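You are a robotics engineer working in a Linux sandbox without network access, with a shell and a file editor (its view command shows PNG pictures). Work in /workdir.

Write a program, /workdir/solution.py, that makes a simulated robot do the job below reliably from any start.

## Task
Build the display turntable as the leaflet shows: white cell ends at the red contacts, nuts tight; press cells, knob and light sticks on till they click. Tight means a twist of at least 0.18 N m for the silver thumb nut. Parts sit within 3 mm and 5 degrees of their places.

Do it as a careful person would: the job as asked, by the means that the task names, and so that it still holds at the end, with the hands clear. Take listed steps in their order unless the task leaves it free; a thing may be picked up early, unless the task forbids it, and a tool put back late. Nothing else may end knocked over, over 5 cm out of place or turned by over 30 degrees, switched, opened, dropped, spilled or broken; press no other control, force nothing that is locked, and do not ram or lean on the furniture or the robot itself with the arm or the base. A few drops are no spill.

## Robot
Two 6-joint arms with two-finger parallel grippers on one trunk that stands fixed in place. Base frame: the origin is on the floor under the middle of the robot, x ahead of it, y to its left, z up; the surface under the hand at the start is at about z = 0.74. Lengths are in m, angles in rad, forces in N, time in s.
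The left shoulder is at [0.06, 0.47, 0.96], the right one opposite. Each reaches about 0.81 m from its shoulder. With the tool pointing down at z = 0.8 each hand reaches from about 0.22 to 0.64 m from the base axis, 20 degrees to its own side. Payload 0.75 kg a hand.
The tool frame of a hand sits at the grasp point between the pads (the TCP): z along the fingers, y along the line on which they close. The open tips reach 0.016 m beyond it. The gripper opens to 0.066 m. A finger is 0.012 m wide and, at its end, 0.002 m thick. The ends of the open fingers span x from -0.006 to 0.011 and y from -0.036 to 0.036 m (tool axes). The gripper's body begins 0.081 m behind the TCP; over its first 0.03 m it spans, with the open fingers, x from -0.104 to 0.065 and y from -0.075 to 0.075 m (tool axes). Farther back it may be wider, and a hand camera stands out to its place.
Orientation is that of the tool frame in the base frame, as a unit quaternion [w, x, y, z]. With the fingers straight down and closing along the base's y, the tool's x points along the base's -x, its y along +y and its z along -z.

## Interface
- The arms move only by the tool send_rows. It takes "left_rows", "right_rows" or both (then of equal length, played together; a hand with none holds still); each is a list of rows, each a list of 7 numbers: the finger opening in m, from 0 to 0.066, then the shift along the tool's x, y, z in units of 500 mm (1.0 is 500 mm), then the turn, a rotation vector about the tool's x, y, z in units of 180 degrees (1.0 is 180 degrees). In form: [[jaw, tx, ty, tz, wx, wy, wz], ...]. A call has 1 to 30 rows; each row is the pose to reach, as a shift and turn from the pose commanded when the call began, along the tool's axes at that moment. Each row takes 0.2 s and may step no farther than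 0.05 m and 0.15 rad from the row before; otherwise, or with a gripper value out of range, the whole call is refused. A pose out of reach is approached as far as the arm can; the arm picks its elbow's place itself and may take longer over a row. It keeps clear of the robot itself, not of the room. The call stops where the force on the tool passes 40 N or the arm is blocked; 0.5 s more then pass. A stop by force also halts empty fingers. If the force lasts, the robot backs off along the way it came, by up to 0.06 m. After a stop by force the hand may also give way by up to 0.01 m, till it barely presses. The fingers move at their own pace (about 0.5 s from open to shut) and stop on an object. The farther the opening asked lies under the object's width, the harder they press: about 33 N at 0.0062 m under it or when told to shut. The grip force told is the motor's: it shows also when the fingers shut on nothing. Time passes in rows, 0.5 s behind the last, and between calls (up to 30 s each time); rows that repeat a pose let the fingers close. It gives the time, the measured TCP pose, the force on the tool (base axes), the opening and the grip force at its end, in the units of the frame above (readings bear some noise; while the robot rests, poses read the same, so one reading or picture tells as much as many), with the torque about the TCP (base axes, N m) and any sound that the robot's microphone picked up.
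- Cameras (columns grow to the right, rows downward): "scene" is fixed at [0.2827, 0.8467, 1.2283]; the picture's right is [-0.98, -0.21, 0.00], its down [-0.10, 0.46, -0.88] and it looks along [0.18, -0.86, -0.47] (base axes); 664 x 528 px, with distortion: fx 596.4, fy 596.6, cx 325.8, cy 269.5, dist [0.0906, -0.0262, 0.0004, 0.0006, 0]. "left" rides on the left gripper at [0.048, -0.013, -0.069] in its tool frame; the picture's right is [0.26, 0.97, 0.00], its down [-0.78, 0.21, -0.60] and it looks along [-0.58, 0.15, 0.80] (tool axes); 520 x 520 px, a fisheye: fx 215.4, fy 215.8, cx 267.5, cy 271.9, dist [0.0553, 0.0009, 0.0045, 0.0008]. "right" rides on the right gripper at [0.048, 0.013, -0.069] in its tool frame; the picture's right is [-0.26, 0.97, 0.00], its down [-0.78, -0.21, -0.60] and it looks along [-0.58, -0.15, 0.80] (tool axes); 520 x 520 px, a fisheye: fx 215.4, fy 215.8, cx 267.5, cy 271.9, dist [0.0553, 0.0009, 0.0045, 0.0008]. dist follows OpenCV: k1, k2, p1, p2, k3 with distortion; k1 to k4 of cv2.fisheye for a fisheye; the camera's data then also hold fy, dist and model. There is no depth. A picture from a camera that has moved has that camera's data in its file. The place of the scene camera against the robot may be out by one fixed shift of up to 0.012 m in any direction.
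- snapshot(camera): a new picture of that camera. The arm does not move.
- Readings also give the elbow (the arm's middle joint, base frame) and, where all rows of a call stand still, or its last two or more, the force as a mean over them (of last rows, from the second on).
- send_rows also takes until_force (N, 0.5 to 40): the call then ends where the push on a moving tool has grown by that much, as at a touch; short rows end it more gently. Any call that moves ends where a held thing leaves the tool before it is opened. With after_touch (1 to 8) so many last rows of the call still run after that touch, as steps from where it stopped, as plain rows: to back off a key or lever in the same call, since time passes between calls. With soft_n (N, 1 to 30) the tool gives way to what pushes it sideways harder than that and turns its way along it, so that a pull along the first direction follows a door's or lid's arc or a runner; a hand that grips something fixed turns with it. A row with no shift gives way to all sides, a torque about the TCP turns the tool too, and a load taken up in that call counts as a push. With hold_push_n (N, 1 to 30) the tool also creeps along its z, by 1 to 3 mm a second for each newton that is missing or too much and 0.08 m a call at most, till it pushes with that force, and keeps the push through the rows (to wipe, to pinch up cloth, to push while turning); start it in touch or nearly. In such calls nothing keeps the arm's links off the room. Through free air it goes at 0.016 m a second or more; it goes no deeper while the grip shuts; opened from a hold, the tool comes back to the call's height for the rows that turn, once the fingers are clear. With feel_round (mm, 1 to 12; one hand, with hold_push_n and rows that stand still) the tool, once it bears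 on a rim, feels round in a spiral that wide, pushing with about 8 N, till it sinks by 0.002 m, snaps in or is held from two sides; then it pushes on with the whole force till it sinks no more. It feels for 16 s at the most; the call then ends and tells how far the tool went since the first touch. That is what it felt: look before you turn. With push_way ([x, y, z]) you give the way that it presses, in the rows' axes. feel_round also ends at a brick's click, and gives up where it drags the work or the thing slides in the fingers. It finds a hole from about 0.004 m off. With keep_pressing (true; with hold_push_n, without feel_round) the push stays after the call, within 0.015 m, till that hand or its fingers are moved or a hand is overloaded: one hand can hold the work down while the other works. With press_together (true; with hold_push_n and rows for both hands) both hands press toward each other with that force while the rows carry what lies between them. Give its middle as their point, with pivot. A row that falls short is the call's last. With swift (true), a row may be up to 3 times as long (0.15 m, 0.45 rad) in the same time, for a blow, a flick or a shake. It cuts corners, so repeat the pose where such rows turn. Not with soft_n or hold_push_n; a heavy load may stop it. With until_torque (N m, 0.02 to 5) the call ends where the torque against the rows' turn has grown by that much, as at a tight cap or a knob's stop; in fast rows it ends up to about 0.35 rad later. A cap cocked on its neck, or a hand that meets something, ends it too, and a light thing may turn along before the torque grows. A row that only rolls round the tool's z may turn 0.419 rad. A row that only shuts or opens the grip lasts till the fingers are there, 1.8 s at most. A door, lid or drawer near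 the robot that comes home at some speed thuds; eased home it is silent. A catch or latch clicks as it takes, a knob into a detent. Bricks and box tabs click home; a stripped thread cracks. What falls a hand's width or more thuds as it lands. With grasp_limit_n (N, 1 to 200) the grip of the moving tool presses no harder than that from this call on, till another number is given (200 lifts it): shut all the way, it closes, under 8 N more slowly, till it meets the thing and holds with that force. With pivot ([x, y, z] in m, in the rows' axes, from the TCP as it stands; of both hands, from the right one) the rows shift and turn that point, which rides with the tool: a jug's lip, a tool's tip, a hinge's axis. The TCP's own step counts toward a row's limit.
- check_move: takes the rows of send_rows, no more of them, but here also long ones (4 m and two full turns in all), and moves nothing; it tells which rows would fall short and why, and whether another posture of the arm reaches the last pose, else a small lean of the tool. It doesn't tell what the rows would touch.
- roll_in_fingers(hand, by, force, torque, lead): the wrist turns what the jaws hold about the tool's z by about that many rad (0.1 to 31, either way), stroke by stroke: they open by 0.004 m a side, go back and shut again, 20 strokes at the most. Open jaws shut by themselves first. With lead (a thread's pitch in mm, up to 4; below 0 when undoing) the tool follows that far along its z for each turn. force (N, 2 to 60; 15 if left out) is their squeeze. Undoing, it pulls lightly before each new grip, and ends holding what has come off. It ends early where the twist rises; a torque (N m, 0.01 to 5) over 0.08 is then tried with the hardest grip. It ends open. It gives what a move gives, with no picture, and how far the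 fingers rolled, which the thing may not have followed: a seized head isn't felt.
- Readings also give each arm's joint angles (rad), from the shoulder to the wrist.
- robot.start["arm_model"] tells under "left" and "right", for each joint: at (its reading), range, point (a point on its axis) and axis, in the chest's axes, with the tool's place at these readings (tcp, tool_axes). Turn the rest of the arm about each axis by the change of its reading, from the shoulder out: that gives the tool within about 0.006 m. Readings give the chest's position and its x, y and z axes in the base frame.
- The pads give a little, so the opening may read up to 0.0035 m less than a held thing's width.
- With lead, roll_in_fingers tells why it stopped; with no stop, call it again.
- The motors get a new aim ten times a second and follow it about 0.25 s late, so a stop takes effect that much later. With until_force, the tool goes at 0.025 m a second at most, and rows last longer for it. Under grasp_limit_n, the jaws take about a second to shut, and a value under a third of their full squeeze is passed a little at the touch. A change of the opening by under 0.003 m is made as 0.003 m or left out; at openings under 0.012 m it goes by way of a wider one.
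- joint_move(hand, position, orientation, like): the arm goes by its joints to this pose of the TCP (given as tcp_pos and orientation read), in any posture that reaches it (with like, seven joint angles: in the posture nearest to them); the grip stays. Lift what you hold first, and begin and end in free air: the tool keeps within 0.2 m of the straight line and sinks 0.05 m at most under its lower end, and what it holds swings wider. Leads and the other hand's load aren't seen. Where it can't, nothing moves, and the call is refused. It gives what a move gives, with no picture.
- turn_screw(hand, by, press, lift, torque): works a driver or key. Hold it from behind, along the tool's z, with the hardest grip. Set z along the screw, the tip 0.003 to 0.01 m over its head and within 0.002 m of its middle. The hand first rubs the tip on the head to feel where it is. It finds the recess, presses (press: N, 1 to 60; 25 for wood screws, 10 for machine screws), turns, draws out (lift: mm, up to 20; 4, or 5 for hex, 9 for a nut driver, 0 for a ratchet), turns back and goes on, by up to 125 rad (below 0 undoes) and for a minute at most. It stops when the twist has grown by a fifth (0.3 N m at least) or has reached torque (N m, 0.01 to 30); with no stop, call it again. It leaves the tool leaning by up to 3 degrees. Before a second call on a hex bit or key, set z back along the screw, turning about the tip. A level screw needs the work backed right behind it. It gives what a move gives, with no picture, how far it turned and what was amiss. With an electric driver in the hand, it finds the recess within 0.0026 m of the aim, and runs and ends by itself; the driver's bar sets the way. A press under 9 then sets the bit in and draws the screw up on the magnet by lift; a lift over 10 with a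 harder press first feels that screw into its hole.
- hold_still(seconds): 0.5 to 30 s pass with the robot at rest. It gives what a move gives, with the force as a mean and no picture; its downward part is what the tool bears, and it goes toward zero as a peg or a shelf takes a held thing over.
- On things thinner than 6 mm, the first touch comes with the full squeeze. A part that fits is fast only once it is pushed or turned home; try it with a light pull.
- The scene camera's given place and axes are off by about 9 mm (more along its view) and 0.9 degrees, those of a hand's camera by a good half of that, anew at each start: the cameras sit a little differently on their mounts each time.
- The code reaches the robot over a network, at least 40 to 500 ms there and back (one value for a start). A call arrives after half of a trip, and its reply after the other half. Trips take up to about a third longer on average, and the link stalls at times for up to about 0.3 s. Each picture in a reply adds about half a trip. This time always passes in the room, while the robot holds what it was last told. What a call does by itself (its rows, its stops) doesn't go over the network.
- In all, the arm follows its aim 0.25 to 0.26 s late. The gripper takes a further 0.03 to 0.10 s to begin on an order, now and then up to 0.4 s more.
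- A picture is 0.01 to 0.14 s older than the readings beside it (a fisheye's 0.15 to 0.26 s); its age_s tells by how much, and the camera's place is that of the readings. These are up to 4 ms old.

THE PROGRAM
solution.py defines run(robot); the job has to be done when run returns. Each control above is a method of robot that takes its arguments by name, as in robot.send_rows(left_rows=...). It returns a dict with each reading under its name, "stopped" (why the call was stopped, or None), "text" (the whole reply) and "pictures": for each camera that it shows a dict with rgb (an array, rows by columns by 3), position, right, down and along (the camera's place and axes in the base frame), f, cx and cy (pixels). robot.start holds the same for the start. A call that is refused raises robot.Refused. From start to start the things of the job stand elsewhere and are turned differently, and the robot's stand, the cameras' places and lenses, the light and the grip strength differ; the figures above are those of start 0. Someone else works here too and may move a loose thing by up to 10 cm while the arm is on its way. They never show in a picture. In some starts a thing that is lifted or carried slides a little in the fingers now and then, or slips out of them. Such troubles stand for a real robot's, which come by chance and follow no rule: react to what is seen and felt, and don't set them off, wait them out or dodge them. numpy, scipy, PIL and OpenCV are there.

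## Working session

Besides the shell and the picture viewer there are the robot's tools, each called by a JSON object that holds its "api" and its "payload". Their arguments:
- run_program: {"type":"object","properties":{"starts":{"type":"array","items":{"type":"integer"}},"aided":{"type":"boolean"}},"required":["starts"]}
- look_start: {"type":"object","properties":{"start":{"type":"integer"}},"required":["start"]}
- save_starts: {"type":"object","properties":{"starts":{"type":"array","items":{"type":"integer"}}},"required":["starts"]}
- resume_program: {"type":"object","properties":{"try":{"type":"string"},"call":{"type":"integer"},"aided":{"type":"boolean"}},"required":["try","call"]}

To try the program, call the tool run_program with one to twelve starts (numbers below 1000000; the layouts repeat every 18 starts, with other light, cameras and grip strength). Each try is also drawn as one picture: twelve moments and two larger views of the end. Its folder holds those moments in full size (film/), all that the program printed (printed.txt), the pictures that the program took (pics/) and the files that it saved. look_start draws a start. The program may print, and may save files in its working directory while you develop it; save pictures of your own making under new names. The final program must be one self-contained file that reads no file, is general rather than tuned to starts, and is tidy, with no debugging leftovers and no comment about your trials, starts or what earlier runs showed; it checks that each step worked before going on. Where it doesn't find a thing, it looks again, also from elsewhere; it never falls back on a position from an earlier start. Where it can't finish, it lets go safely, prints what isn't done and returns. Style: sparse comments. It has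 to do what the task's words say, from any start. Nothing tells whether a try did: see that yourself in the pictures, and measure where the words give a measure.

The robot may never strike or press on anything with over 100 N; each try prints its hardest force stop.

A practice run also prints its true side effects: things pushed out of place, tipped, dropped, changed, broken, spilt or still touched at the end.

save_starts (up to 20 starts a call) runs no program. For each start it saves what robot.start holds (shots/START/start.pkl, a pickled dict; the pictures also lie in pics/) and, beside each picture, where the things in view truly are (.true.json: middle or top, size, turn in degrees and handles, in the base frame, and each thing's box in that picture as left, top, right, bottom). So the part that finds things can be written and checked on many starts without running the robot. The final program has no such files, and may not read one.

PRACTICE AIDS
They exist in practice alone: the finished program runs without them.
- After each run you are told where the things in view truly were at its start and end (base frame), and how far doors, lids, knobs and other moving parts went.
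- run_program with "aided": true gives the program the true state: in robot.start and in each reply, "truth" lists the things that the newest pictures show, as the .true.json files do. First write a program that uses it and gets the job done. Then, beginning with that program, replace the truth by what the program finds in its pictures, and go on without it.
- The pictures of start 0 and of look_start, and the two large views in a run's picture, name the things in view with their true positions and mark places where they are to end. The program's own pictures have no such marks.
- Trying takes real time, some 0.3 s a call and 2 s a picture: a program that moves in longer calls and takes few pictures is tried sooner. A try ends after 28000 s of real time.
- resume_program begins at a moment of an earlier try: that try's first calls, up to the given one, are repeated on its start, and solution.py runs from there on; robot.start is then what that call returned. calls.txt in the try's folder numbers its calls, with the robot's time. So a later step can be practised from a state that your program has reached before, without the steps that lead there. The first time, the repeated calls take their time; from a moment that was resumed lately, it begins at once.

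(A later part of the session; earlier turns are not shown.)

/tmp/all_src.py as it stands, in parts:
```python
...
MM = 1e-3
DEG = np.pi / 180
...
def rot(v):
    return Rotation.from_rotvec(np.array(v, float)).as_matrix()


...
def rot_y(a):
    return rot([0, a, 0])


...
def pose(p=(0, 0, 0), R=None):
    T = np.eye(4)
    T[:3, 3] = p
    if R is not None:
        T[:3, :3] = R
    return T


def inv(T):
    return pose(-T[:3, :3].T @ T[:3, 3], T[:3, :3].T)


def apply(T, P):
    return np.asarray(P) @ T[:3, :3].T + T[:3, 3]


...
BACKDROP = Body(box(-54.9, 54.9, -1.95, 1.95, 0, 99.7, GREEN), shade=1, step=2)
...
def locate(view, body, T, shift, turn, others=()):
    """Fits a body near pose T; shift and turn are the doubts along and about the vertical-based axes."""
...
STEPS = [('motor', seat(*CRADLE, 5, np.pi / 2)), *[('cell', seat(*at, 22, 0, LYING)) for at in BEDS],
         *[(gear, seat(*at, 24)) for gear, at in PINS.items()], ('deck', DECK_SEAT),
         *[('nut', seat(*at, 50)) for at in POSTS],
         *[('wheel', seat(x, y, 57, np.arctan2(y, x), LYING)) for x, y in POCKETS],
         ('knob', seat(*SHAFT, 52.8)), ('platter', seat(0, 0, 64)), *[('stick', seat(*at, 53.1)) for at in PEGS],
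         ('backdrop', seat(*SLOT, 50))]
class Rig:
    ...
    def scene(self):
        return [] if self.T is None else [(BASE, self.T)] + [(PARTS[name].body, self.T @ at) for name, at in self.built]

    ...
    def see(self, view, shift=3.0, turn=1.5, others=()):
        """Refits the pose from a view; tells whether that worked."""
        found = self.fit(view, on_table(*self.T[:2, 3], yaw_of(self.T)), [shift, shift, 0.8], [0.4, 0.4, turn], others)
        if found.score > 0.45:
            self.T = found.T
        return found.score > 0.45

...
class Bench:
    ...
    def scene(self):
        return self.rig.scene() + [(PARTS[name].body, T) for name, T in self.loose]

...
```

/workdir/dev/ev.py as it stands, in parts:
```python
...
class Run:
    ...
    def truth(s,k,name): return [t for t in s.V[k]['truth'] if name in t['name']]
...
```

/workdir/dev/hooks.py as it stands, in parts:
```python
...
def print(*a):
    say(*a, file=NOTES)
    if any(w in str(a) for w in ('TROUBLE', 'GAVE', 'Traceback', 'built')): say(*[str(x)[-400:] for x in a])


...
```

```bash
cd /workdir/dev && cat > a_tmp.py <<'E'
from ev import *
for run in sys.argv[1:]:
    R=Run(run)
    for k in sorted(R.V)[-3:]:
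        view,rig=R.view(k); rig.built=rig.built[:19]; T0=rig.T@STEPS[-1][1]
        ok=rig.see(view,others=[(BACKDROP,T0)]); T=rig.T@STEPS[-1][1]
        starts=[pose(R=rot([a*DEG,0,0])) for a in (0,-3.5,3.5,-7,7)]+[pose([-a*MM,0,.0047],rot_y(a*DEG)) for a in (-5,5)]
        fs=[locate(view,BACKDROP,T@s,[2.5,1,1.5],[1.5,1.5,1],rig.scene()) for s in starts]
        f=max(fs,key=lambda f:f.score*f.count**.5); D=inv(T)@f.T
        print(run,k,R.V[k]['side'],ok,'eye',(apply(inv(T),view.hand.c[:3,3])*1e3).round(),' '.join(f'{g.score:.2f}' for g in fs),f.count,'off',(D[:3,3]*1e3).round(1),(D[:2,2]/DEG).round(1),[t['tilt'] for t in R.truth(k,'backdrop')])
E
python a_tmp.py 043_start13 043_start4 042_start4 042_start3
```

```text
043_start13 993 left True eye [ 72.  10. 197.] 0.75 0.62 0.73 0.67 0.74 0.87 0.56 99 off [ 5.5 -0.6  4. ] [-4.8  0.4] [6]
043_start13 997 left True eye [ 96. -17. 283.] 0.92 0.95 0.92 0.85 0.66 0.94 0.78 147 off [ 5.9 -0.2  4.1] [-4.7  0.2] [6]
043_start13 1001 right True eye [-89. -12. 287.] 0.93 0.92 0.72 0.84 0.68 0.95 0.81 134 off [ 0.6 -0.1  0.8] [0.6 0.5] [6]
043_start4 910 left True eye [-86. -11. 180.] 0.98 0.99 0.86 0.98 0.32 0.58 0.79 107 off [-0.  -0.1 -0.7] [-0.1  1.8] [1]
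043_start4 914 left True eye [ -92. -138.  284.] 0.96 0.96 0.96 0.96 0.95 0.95 0.86 113 off [2.1 4.  0.3] [-1.6 -1.6] [1]
043_start4 918 right True eye [  97. -130.  284.] 0.92 0.92 0.95 0.93 0.93 0.80 0.88 105 off [-1.   1.7 -0.5] [0.2 0. ] [1]
042_start4 1096 left True eye [ 88.  19. 178.] 0.91 0.86 0.89 0.28 0.88 0.95 0.66 135 off [5.  0.2 4.3] [-6.   0.2] [6]
042_start4 1099 left True eye [  71. -160.  282.] 0.99 0.99 0.99 0.94 0.97 0.98 0.98 108 off [4.6 1.3 3.7] [-5.3 -0.4] [6]
042_start4 1103 right True eye [ 50.  25. 283.] 0.72 0.75 0.68 0.68 0.73 0.85 0.53 92 off [ 5.  -0.5  4.3] [-5.5  0.4] [6]
042_start3 923 left True eye [-19. -12. 193.] 0.90 0.90 0.92 0.90 0.74 0.71 0.67 113 off [-0.8  0.2 -0.6] [-0.3 -0.2] [0]
042_start3 927 left True eye [ -57. -170.  280.] 0.91 0.91 0.90 0.92 0.91 0.92 0.85 141 off [0.3 2.2 0.3] [-0.2 -2.1] [0]
042_start3 931 right True eye [110. -73. 283.] 0.97 0.97 0.97 0.97 0.98 0.87 0.85 108 off [-0.8  0.8 -1.3] [ 0.1 -0.6] [0]
```

```bash
cd /workdir && wc -l src/*.py && cat src/l_build.py
```

```text
   85 src/a_geom.py
  155 src/b_models.py
  185 src/c_vision.py
   44 src/d_hand.py
   45 src/e_kin.py
  207 src/f_arm.py
   66 src/g_hand.py
  122 src/g_spot.py
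  117 src/h_parts.py
   57 src/i_rig.py
  209 src/j_bench.py
  115 src/k_haul.py
  224 src/l_build.py
  191 src/m_job.py
 1822 total


# ---------------------------------------------------------------- handling parts

LIFT = 0.03
PECKS = np.array([(-0.7, 0), (-1.5, 0), (-1.5, -1.3), (-1.5, 1.3), (-0.7, 0), (-2, -2.4), (-2, 2.4), (-3.5, 0), (-1.5, 0.6), (0.5, -0.6)]) * MM
WIGGLE = np.array([(0, 0, 50), (0, 0, -50), (0, 0, 0), (0.7, 0, 0), (0, 0.7, 0), (-0.7, 0, 0), (0, -0.7, 0), (0, 0, 0)]) * 1e-3
HAND_OVER = [seat(x, y, 50) for x, y in [(a * i, b * j) for a, b in ((48, 42), (68, 32)) for i in SIDES for j in SIDES] + [(-45, -62), (0, -68)]]
ROLL_LIMIT = 2.9


class Handler(Porter):
    """Takes parts up, feels them into their seats and lets them go."""

    def choose(self, hands, part, grips, T, target):
        """The first hand and its best hold that suit both the pick at T and the seat at target, with the twins of both poses."""
        best, scene = (np.inf, None, None, None, None), self.scene()
        for hand in hands:
            for hold in grips if best[0] == np.inf else ():
                first, source = best_twin(hand, part, T, hold, scene, 0.025, part.ajar + 0.005)
                if first < best[0]:
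                    second, goal = best_twin(hand, part, target, hold, scene, part.entry + 0.012, part.ajar)
                    best = min(best, (first + second, hand, hold, source, goal), key=lambda option: option[0])
        return best[1:]

    def fetch(self, kind, at, hands, grips):
        """Picks up a part of this kind; returns the twin of its seat that suits the hold."""
        part = PARTS[kind]
        for _ in range(6):
            if not self.places(kind):
                self.search(kind, self.last_seen)
            guess = self.places(kind)[0]
            hand, hold, T, goal = self.choose(hands, part, grips, guess, self.rig.T @ at)
            if not hand and len(hands) == 1:
                self.hand_over(kind, hands[0])
                continue
            self.loose = [item for item in self.loose if item[1] is not guess]
            if not hand:
                note('no hold', part.name, guess[:3, 3] / MM)
                self.rejected.append(guess)
                continue
            self.travel(hand, hand.raised(T @ hold, (T @ hold)[2, 3] + 0.035))
            rise, lean = (2.5, 3) if kind in ('deck', 'platter') else (1, 1)
            found = locate(hand.look(), part.body, T, [4, 4, rise], [lean, lean, 5 if len(part.rests) > 1 else 0.1], self.scene())
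            note('pick', part.name, found.score, found.count, (found.T - T)[:3, 3] / MM, 'lean', np.arccos(-(T @ hold)[2, 2]) / DEG, hand.side)
            self.last_seen = T[:3, 3]
            if found.score < 0.4:
                self.rejected.append(guess)
                self.search(kind, self.last_seen)
            elif self.grasp(hand, part, found.T, hold):
                self.source = kind, hand.tool
                hand.rise(LIFT)
                return inv(self.rig.T) @ goal
        raise Trouble(f'the {part.name} cannot be picked up')

    def hand_over(self, kind, taker):
        """Puts a nut down on the deck, where this hand can take it from straight above."""
        giver = next(hand for hand in self.hands.values() if hand is not taker)
        at = min(HAND_OVER, key=lambda at: max(span(taker, self.rig.T @ at), span(giver, self.rig.T @ at) - 0.06))
        at = self.fetch(kind, at, [giver, taker], upright(4))
        hand, part, hold = self.held
        self.travel(hand, lifted(self.rig.T @ at @ hold, 0.02))
        T = self.sight(at)
        hand.line(T, 0.005)
        self.sink(hand, part, T)
        self.release(hand, part)
        self.loose.insert(0, (kind, self.rig.T @ at))

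    def grasp(self, hand, part, T, hold):
        """Comes down on the part at T and shuts the fingers; tells whether they hold it."""
        hand.jaw, above = min(part.ajar + 0.005, OPEN), lifted(T @ hold, 0.022)
        hand.follow(hand.path(hand.tool, above) + hand.path(above, T @ hold))
        hand.settle(T @ hold, 1 * MM, 3)
        if norm(hand.miss(T @ hold)) < 7 * MM:
            hand.set_jaw(0)
        note('  gripped', hand.miss(T @ hold) / MM, hand.width / MM)
        if part.fills(hand.width):
            hold = inv(T) @ hand.tool
            hold[:3, 3] += hold[:3, 1] * inv(hold)[1, 3]
            self.held = hand, part, hold
        else:
            self.release(hand, part)
        return bool(self.held)

    def release(self, hand, part):
        hand.relax()
        hand.set_jaw(max(part.ajar, hand.width + 0.005))
        self.held = None
        hand.rise(0.025)
        hand.set_jaw(OPEN)

    def put_back(self):
        (hand, part, hold), (kind, T) = self.held, self.source
        self.travel(hand, hand.raised(T, T[2, 3] + LIFT))
        hand.line(T, 0.005)
        hand.bear(3)
        self.release(hand, part)
        self.loose.insert(0, (kind, T @ inv(hold)))

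    def refit(self, view):
        """Measures how the held part sits in the fingers."""
        hand, part, hold = self.held
        camera = hand.camera(view.q)
        scene = [(body, inv(camera) @ at) for body, at in [(TABLE, TABLE_TOP)] + self.scene()]
        for shift, turn, least in (((2, 0.4, 1.5), (1, 3, 1), 0.47), ((4, 0.5, 5), (2, 9, 2), 0.4)):
            doubt = freedom(inv(hand.mount) @ pose(PINCH), np.array(shift) * MM, np.array(turn) * DEG)
            found = view.fit_body(part.body, inv(hand.mount) @ inv(hold), doubt, scene)
            fitted = inv(hand.mount @ found.T)
            log_fit(view, part.body, found, self.scene())
            note('  in hand', found.score, found.count, (inv(fitted) - inv(hold))[:3, 3] / MM, rotvec(fitted[:3, :3].T @ hold[:3, :3]) / DEG)
            if found.score > least:
                self.held = hand, part, fitted
                return

    def sight(self, at):
        """Measures the held part and the base afresh; returns the tool pose that seats the part."""
        hand, part, hold = self.held
        view = hand.look()
        if not part.fills(hand.width):
            raise Trouble(f'the {part.name} has slipped')
        self.refit(view)
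        before = self.rig.T
        load = [(part.body, hand.tool @ inv(self.held[2]))]
        if part.body is not DECK and not (self.rig.see(view, others=load) or self.rig.see(view, 8, 4, load)):
            raise Trouble('the base has moved')
        note('  base', LOG[-1]['score'], LOG[-1]['count'], (self.rig.T @ at - before @ at)[:3, 3] / MM)
        return self.rig.T @ at @ self.held[2]

    def feel(self, hand, T, axes, line, entry):
        """Slides the part out and back over its seat, bearing lightly; tells whether it has sunk, stuck or slid."""
        way, rim, stalls, last = 1, 0, 0, np.inf
        for k in range(10):
            along, across, height = axes @ hand.miss(T)
            rim, stalls, last = max(rim, height), (stalls + 1) * (k > 1 and abs(along - last) < 0.25 * MM), along
            if height < max(entry - 3.3 * MM, rim - 1.6 * MM):
                return 'sunk'
            if stalls > 1:
                return 'stuck'
            if way < 0 and along < -2.2 * MM:
                break
            way = -1 if along > 1.6 * MM else way
            step = np.array([way * (1.4 + 0.7 * stalls) * MM, np.clip(line - across, -MM, MM)]) * (k > 0)
            hand.rub([[*(step @ axes[:2, :2]), 0]], 2.5)
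            note('    rub', axes @ hand.miss(T) / MM)
        return 'slid'

    def caught(self, hand):
        """Gives the nut its first turn and tries it with a light pull."""
        hand.roll(-ROLL_LIMIT * hand.sign, hand.bearing(3))
        height = hand.tool[2, 3]
        hand.bear(-5)
        note('  pull', (hand.tool[2, 3] - height) / MM, hand.force)
        return hand.tool[2, 3] - height < 4 * MM

    def lower(self, at):
        """Sets the held part into its seat, feeling for it wherever it lands on the rim."""
        hand, part, hold = self.held
        T, nut = self.rig.T @ at @ hold, part.body is NUT
        self.travel(hand, hand.raised(T, T[2, 3] + part.entry + 0.014))
        out = unit((T[:3, 3] - shoulder(hand.sign)) * [1, 1, 0])
        if part.body is BACKDROP:
            out = self.rig.T[:3, 1] * np.sign(self.rig.T[:3, 1] @ out)
        axes = np.array([out, np.cross(UP, out), UP])
        for aside in PECKS:
            T = self.sight(at)
            aim = pose(T[:3, 3] + (aside - [1.3 * MM * nut, 0]) @ axes[:2], T[:3, :3])
            hand.line(lifted(aim, part.entry + 0.004))
            hand.settle(lifted(aim, part.entry + 0.004), 1.1 * MM, 2)
            over = axes @ hand.miss(T) / MM
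            hand.line(lifted(aim, part.entry - 0.004), 0.004)
            note('  peck', over, axes @ hand.miss(T) / MM, hand.force[2])
            felt = self.feel(hand, T, axes, aside[1], part.entry)
            if (felt != 'slid' and self.caught(hand)) if nut else (felt == 'sunk' and self.seat(hand, part, T)):
                return T
            hand.rise(max(part.entry + 0.014 - hand.miss(T)[2], 0.003))
        raise Trouble(f'the {part.name} does not go into its seat')

    def sink(self, hand, part, T):
        """Lets the part down as its seat guides it; tells whether it got to T, or to where a catch takes it."""
        stalls = 0
        while hand.miss(T)[2] > 1 * MM:
            height = hand.miss(T)[2]
            if height > 2.5 * MM:
                hand.line(lifted(hand.tool, -min(height, 6 * MM)), 0.005)
            for force in (4, 6, 8):
                if hand.miss(T)[2] > max(height - 2 * MM, 1 * MM):
                    hand.bear(force, T)
            note('    sink', hand.miss(T) / MM, hand.force[2])
            if hand.miss(T)[2] > height - 1 * MM:
                if hand.miss(T)[2] < (5.5 if part.click else 3) * MM:
                    break
                stalls += 1
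                if stalls > 4 or part.tall:
                    return False
                hand.rub(WIGGLE * stalls, 4)
                note('  wiggle', hand.miss(T) / MM)
        return True

    def seat(self, hand, part, T):
        """Brings the held part down into its seat; tells whether it may be let go."""
        if not self.sink(hand, part, T):
            return False
        for force in range(9, part.click + 1, 4):
            if not hand.clicked:
                hand.bear(force, T)
                note('  push', force, hand.miss(T) / MM, hand.force)
        hand.relax()
        return hand.clicked or not (part.click and part.tall)

    def press(self, hand, top):
        """Presses on a point with the fingertips, until there is a click."""
        R = hand.tool[:3, :3]
        T = pose(top - R @ TIP, R)
        hand.jaw = 0.008
        hand.line(lifted(T, 0.012))
        hand.settle(lifted(T, 0.01), 1 * MM, 2)
        hand.line(lifted(T, -0.002), 0.006)
        for force in (12, 18, 24, 30):
            if not hand.clicked and hand.miss(T)[2] > -5 * MM:
                hand.bear(force, T)
                note('  bear', force, hand.miss(T) / MM, hand.force)
        hand.relax()
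        hand.rise(0.02)
        hand.set_jaw(OPEN)
```

```bash
cd /workdir && cat src/m_job.py && cat dev/hooks.py dev/x6.py dev/mk.sh dev/ed.py
```

```text
# ---------------------------------------------------------------- the job

TURN, PITCH = 2 * np.pi, 1 * MM
STANCES = {0: STEPS[:1], 1: STEPS[1:3], 2: STEPS[2:3], 3: STEPS[3:]}


class Task:
    """One step of the leaflet and how far it has come."""

    def __init__(self, kind, at):
        self.kind, self.part, self.at, self.hand = kind, PARTS[kind], at, None
        self.hold, self.fast, self.angle, self.twists = None, False, 0, []


class Builder(Handler):
    def __init__(self, robot):
        super().__init__(robot)
        self.faults = Trouble, robot.Refused, np.linalg.LinAlgError

    def screw(self, task):
        """Turns the held nut until it is tight. Near the end it goes in small steps, lest the nut be wrung out of the fingers."""
        hand, twists = task.hand, task.twists
        first, last = 2.0 * hand.sign, -ROLL_LIMIT * hand.sign
        hand.bear(3)
        centre, aim = hand.tool[:3, 3], hand.aim
        while task.angle > -3 * TURN:
            while True:
                side, before = hand.tool[:3, 1], hand.q[5]
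                centre = centre + side * (side @ (hand.tool[:3, 3] - centre))
                rise = np.array(twists[-3:]) - np.median(twists[:7]) if twists else np.zeros(1)
                if rise[-1] > 0.27 or rise.min() > 0.2:
                    note('  tight', task.angle / TURN, np.median(twists[:7]), np.array(twists[-6:]) * 100)
                    return
                if abs(last - hand.aim[5]) < 0.05:
                    break
                step = max(task.angle - 0.5 * TURN, 0.3 if rise[-1] < 0.08 else 0.15)
                hand.roll(hand.aim[5] - hand.sign * min(step, abs(last - hand.aim[5])), aim)
                task.angle -= abs(hand.q[5] - before)
                centre[2] -= abs(hand.q[5] - before) / TURN * PITCH
                twists.append(hand.torque[2])
            hand.set_jaw(0.034)
            hand.roll(first, hand.slack())
            hand.settle(hand.aimed(centre, 0, -hand.sign * first), 0.8 * MM, 3)
            hand.set_jaw(0)
            if not task.part.fills(hand.width):
                raise Trouble('the nut has left the fingers')
            aim = hand.slack()
        task.hold = None
        raise Trouble('the nut does not come tight')

    def insert(self, task):
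        left, right = self.hands.values()
        hands, target = sorted([left, right], key=lambda hand: hand.side != task.part.side), self.rig.T @ task.at
        if task.kind == 'nut':
            hands = [right if span(left, target) > max(span(right, target), 0.575) else left]
        if task.kind == 'deck':
            self.relocate()
        left.clicked = right.clicked = task.fast = False
        task.at = self.fetch(task.kind, task.at, hands, task.part.grips)
        hand = task.hand = self.held[0]
        T = self.lower(task.at)
        task.hold, task.angle, task.twists = self.held[2], 6.25 * TURN - abs(hand.q[5] - hand.joints(T)[5]), []

    def fasten(self, task):
        """Brings a part that is in its seat home, and lets it go."""
        hand, part, T, nut = task.hand, task.part, self.rig.T @ task.at, task.kind == 'nut'
        if not self.held:
            self.travel(hand, hand.raised(T @ task.hold, (T @ task.hold)[2, 3] + 0.035))
            if not self.grasp(hand, part, lifted(T, max(task.angle, 0) / TURN * PITCH * nut), task.hold):
                task.hold = None
                raise Trouble(f'the {part.name} has left its seat')
            if not nut:
                self.seat(hand, part, T @ task.hold)
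        if nut:
            self.screw(task)
        self.release(hand, part)
        if part.click and not (hand.clicked or part.tall):
            corners = apply(T, part.body.corners())
            self.press(hand, np.r_[corners[:, :2].mean(0), corners[:, 2].max()])
        task.fast = hand.clicked or not part.click

    def sighted(self, task, view):
        """Where a view shows the part against its seat, or None."""
        body = task.part.body
        starts = [pose(R=rot([lean * DEG, 0, 0])) for lean in ((0, -3, 3, -6, 6) if body is BACKDROP else (0,))]
        if body is not BACKDROP:
            self.rig.see(view, others=[(body, self.rig.T @ task.at)])
        T = self.rig.T @ task.at
        fits = [locate(view, body, T @ start, [1.5, 1.5, 2], 1.5, self.scene()) for start in starts]
        found = max(fits, key=lambda found: found.score * found.count ** 0.5)
        note('  check', found.score, found.count, (found.T - T)[:3, 3] / MM, rotvec(T[:3, :3].T @ found.T[:3, :3]) / DEG)
        return found.T if found.score > 0.4 else None

    def sits(self, task):
        """Whether the part is seen in its place. One that only leans or stands high is gripped again, any other is fetched anew."""
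        hand, seen = task.hand, None
        for spin in (None, 0.8, -0.8):
            view = hand.look() if spin is None else self.watch(hand, (self.rig.T @ task.at)[:3, 3], 0.2, 0.3, spin)
            seen, T = self.sighted(task, view), self.rig.T @ task.at
            if seen is not None:
                off, axis = seen[:3, 3] - T[:3, 3], (inv(T) @ seen)[:3, 2]
                if norm(off[:2]) < 3 * MM and off[2] < 3.5 * MM and norm(axis[:2]) < (2.7 if task.kind == 'backdrop' else 5) * DEG:
                    return True
                if task.kind == 'backdrop' and norm(off) < 4 * MM and abs(axis[0]) < 1.5 * DEG:
                    task.fast = False
                    return False
        if task.kind == 'nut':
            task.fast = seen is None
            return task.fast
        task.hold, task.fast, self.last_seen = None, False, T[:3, 3]
        self.loose[:0] = [(task.kind, seen)] * (seen is not None)
        return False

    def install(self, task):
        stance = STANCES.get(len(self.rig.built))
        if task.hold is None:
            if stance:
                self.arrange(stance)
            self.insert(task)
            checkpoint(self, 'entered', task)
        if not task.fast:
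            self.fasten(task)
        if not (task.hand.clicked and task.part.click or self.sits(task) and task.fast):
            raise Trouble(f'the {task.part.name} is not home yet')
        self.rig.built.append((task.kind, task.at))

    def free_hands(self, task):
        """Brings the hands into free air and puts back what they still carry."""
        if self.held:
            hand, part, hold = self.held
            if hand.clicked and part.click:
                task.hold = hold
            if task.hold is not None or not part.fills(hand.width):
                self.last_seen, self.held = hand.tool[:3, 3], None
        busy = [hand for hand in self.hands.values() if hand.side in self.out]
        empty = [hand for hand in busy if not (self.held and self.held[0] is hand)]
        if empty:
            play({hand: hand.ramp(hand.aim, hand.slack(), 0.04) for hand in empty})
            set_jaws({hand: hand.width + 0.012 for hand in empty})
        for hand in busy:
            hand.rise(max(TABLE_Z + 0.11 - hand.tool[2, 3], 0.025))
            hand.jump(hand.slack())
        if empty:
            set_jaws(dict.fromkeys(empty, OPEN))
        if self.held:
            self.put_back()

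    def persist(self, step, task):
        """Tries a step again and again, as long as there is hope."""
        for tries in range(8):
            try:
                if tries:
                    self.free_hands(task)
                    if self.front and not task.fast:
                        self.relocate()
                return step()
            except self.faults as fault:
                note('TROUBLE', fault)
                last = fault
        raise Trouble(last)

    def build(self):
        task = Task(*STEPS[0])
        try:
            if not self.front:
                self.persist(self.explore, task)
                checkpoint(self, 'explored')
            for step in STEPS[len(self.rig.built):]:
                task = Task(*step)
                self.persist(lambda: self.install(task), task)
                checkpoint(self, f'done {len(self.rig.built) - 1}')
            print('The turntable is built.')
        except Trouble as trouble:
            rest = ', '.join(PARTS[kind].name for kind, _ in STEPS[len(self.rig.built):])
            print(f'GAVE UP: {trouble}. Not fitted: {rest}.')
        self.withdraw(task)

    def withdraw(self, task):
        for tries in range(3):
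            try:
                if tries or len(self.rig.built) < len(STEPS):
                    self.free_hands(task)
                return self.park(*self.hands.values())
            except self.faults as fault:
                print(f'The hands are not clear yet: {fault}.')


def run(robot):
    Builder(robot).build()


# ================================================================ DEV ONLY
import pickle, time, io, os, traceback
NOTES = open('notes.txt', 'w', buffering=1)
say = print


def print(*a):
    say(*a, file=NOTES)
    if any(w in str(a) for w in ('TROUBLE', 'GAVE', 'Traceback', 'built')): say(*[str(x)[-400:] for x in a])


np.set_printoptions(precision=2, suppress=True, linewidth=220)


def _fmt(a):
    if isinstance(a, (float, np.floating)):
        return f'{a:.3g}' if abs(a) < 100 else f'{a:.0f}'
    if isinstance(a, np.ndarray):
        return '[' + ' '.join(_fmt(float(x)) if abs(x) < 0.95 and a.size < 3 else f'{x:.1f}' for x in a.ravel()) + ']'
    if isinstance(a, (list, tuple)):
        return '(' + ' '.join(map(_fmt, a)) + ')'
    return str(a)


class Proxy:
    def __init__(self, robot, calls=0):
        self.robot, self.start, self.Refused, self.calls, self.t = robot, robot.start, robot.Refused, calls, 0
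        self.truth = robot.start.get('truth', [])
        self.last = robot.start

    def __getattr__(self, name):
        def call(**k):
            o = getattr(self.robot, name)(**k)
            self.calls += 1
            self.t = o.get('t', self.t)
            self.last = o
            if o.get('truth'):
                self.truth = o['truth']
            txt = o.get('text', '')
            extra = [l for l in txt.split('\n') if l and not any(l.startswith(x) for x in ('t:', 'left_', 'right_', 'chest')) and 'joints allow' not in l]
            key = (name, ''.join(c for c in ' '.join(extra) if not c.isdigit() and c not in '-.'))
            if name != 'snapshot' and (o.get('stopped') or extra):
                print(f'   #{self.calls} {name}:', ' | '.join(extra)[:300])
            SEEN.add(key)
            return o
        return call


PROXY, SEEN = [None], set()
LOG = []


def note(*a):
    print(f'{PROXY[0].calls}@{PROXY[0].t:.0f}', *map(_fmt, a))


_locate = locate


def locate(view, body, T, shift, turn, others=()):
    f = _locate(view, body, T, shift, turn, others)
    name = next((k for k, v in globals().items() if v is body), '?')
    LOG.append(dict(call=view.call, name=name, prior=T, T=f.T, seen=f.seen, score=f.score, count=f.count, shift=shift, turn=turn,
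                    others=[(next((k for k, v in globals().items() if v is b), '?'), at) for b, at in others]))
    return f


def log_fit(view, body, f, others):
    name = next((k for k, v in globals().items() if v is body), '?')
    LOG.append(dict(call=view.call, name=name, T=view.hand.camera(view.q) @ f.T, seen=f.T, score=f.score, count=f.count,
                    others=[(next((k for k, v in globals().items() if v is b), '?'), at) for b, at in others]))


_look = Hand.look
VIEWS = {}


def _dev_look(self):
    v = _look(self)
    v.call = PROXY[0].calls
    pic = PROXY[0].last['pictures'][self.side]
    VIEWS[v.call] = dict(side=self.side, pic={k: (cv2.imencode('.png', x)[1] if k == 'rgb' else x) for k, x in pic.items()}, q=v.q,
                         cam=self.camera(v.q), mount=self.mount, w=self.width, truth=PROXY[0].truth)
    return v


Hand.look = _dev_look


def _flat(o, memo):
    if isinstance(o, Proxy): return ('@', 'robot')
    if isinstance(o, type): return None
    if isinstance(o, Part): return ('@', 'part', next(k for k, v in PARTS.items() if v is o))
    if isinstance(o, Body): return ('@', 'body', next(k for k, v in globals().items() if v is o))
    if isinstance(o, (Hand, Rig, Bench, Fit, View, Task)):
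        if id(o) in memo: return ('@', 'ref', id(o))
        memo.add(id(o))
        d = dict(hand=o.hand, q=o.q) if isinstance(o, View) else o.__dict__
        return ('@', 'obj', id(o), type(o).__name__, {k: _flat(v, memo) for k, v in d.items()})
    if isinstance(o, (list, tuple)): return type(o)(_flat(x, memo) for x in o)
    if isinstance(o, dict): return {k: _flat(v, memo) for k, v in o.items()}
    return o


def _unflat(o, memo):
    if isinstance(o, tuple) and len(o) > 1 and isinstance(o[0], str) and o[0] == '@':
        if o[1] == 'robot': return PROXY[0]
        if o[1] == 'part': return PARTS[o[2]]
        if o[1] == 'body': return globals()[o[2]]
        if o[1] == 'ref': return memo[o[2]]
        x = memo[o[2]] = object.__new__(globals()[o[3]])
        for k, v in o[4].items(): x.__dict__[k] = _unflat(v, memo)
        return x
    if isinstance(o, (list, tuple)): return type(o)(_unflat(x, memo) for x in o)
    if isinstance(o, dict): return {k: _unflat(v, memo) for k, v in o.items()}
    return o


def checkpoint(job, label='', task=None):
    job.dev_task = task
    pickle.dump(_flat(job, set()), open(f'state_{PROXY[0].calls}.pkl', 'wb'))
    print(f'== {PROXY[0].calls} t={PROXY[0].t:.0f} {label}')


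def restore(robot, folder, call):
    PROXY[0] = Proxy(robot, call)
    job = _unflat(pickle.load(open(f'/workdir/runs/{folder}/state_{call}.pkl', 'rb')), {})
    job.faults = Trouble, robot.Refused, np.linalg.LinAlgError
    return job


def truths(name, truth=None):
    return [t for t in (truth or PROXY[0].truth) if t['name'] == name]


def run(robot):
    PROXY[0] = Proxy(robot)
    try:
        main(robot)
    except Exception:
        print(traceback.format_exc()[-900:])
    pickle.dump((LOG, VIEWS), open('log.pkl', 'wb')); pickle.dump(MOVES, open('moves.pkl', 'wb'))


def take(job, i):
    kind, at = STEPS[i]; part = PARTS[kind]; hand = job.hands[part.side]
    at = job.fetch(kind, at)
    return hand, part, at


MOVES = []
_play = play


def play(plans, **k):
    before = {a: (a.q.copy(), a.aim.copy()) for a in plans}
    ok = _play(plans, **k)
    for a in plans:
        MOVES.append(dict(call=PROXY[0].calls, t=PROXY[0].t, side=a.side, q0=before[a][0], aim0=before[a][1], aims=np.array(plans[a]), q=a.q.copy(), ok=ok,
                          force=a.force, torque=a.torque, w=a.width, offset=a.offset))
    return ok


def said(n=400):
    txt = PROXY[0].last.get('text', '')
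    print('   >', ' | '.join(l for l in txt.split('\n') if l and not any(l.startswith(x) for x in ('t:', 'left', 'right', 'chest')))[:n])


def tell(name, side):
    o = PROXY[0].snapshot(camera=side)
    print('   truth', [(t['centre'], t['tilt'], t['yaw']) for t in o['truth'] if t['name'] == name])


def finish(job, i, hand, part, at):
    job.check(hand, part, at); job.rig.built.append((STEPS[i][0], at)); checkpoint(job, f'done {i}')


def catch_up(job, folder, call):
    """after restore from an earlier checkpoint: take the arms' state at this call"""
    PROXY[0].calls = call
    for m in pickle.load(open(f'/workdir/runs/{folder}/moves.pkl', 'rb')):
        if m['call'] <= call:
            h = job.hands[m['side']]; h.aim = m['aims'][-1]; h.q = m['q']
    for h in job.hands.values():
        if f'{h.side}_tcp_pos' in PROXY[0].start: h.read(PROXY[0].start)


def verdict(job):
    """dev: compares the truth with the seats"""
    seen = {}
    for hand in job.hands.values():
        if job.rig.T is not None and not job.held:
            job.watch(hand, job.rig.T[:3, 3] + 0.05 * UP, 0.3); seen[hand.side] = PROXY[0].truth
    job.park(*job.hands.values())
    pickle.dump(seen, open('end.pkl', 'wb'))
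    print('built', len(job.rig.built), 'backdrop', [t['tilt'] for tr in seen.values() for t in tr if 'backdrop' in t['name']])


def main(robot):
    job = Builder(PROXY[0])
    job.build()
    verdict(job)
#!/bin/bash
# mk.sh script.py : solution.py = pieces + dev hooks + script
cd /workdir; cat src/[a-y]_*.py dev/hooks.py "$@" > solution.py; python3 -c "import ast;ast.parse(open('solution.py').read())"
def sub(f,a,b,n=1):
    s=open('/workdir/src/'+f).read()
    assert s.count(a)>=1,(f,a)
    assert n==0 or s.count(a)==n,(f,a,s.count(a))
    open('/workdir/src/'+f,'w').write(s.replace(a,b))
def cut(f,a,b,new):
    s=open('/workdir/src/'+f).read()
    i=s.index(a); j=s.index(b,i) if b else len(s)
    open('/workdir/src/'+f,'w').write(s[:i]+new+s[j:])
```

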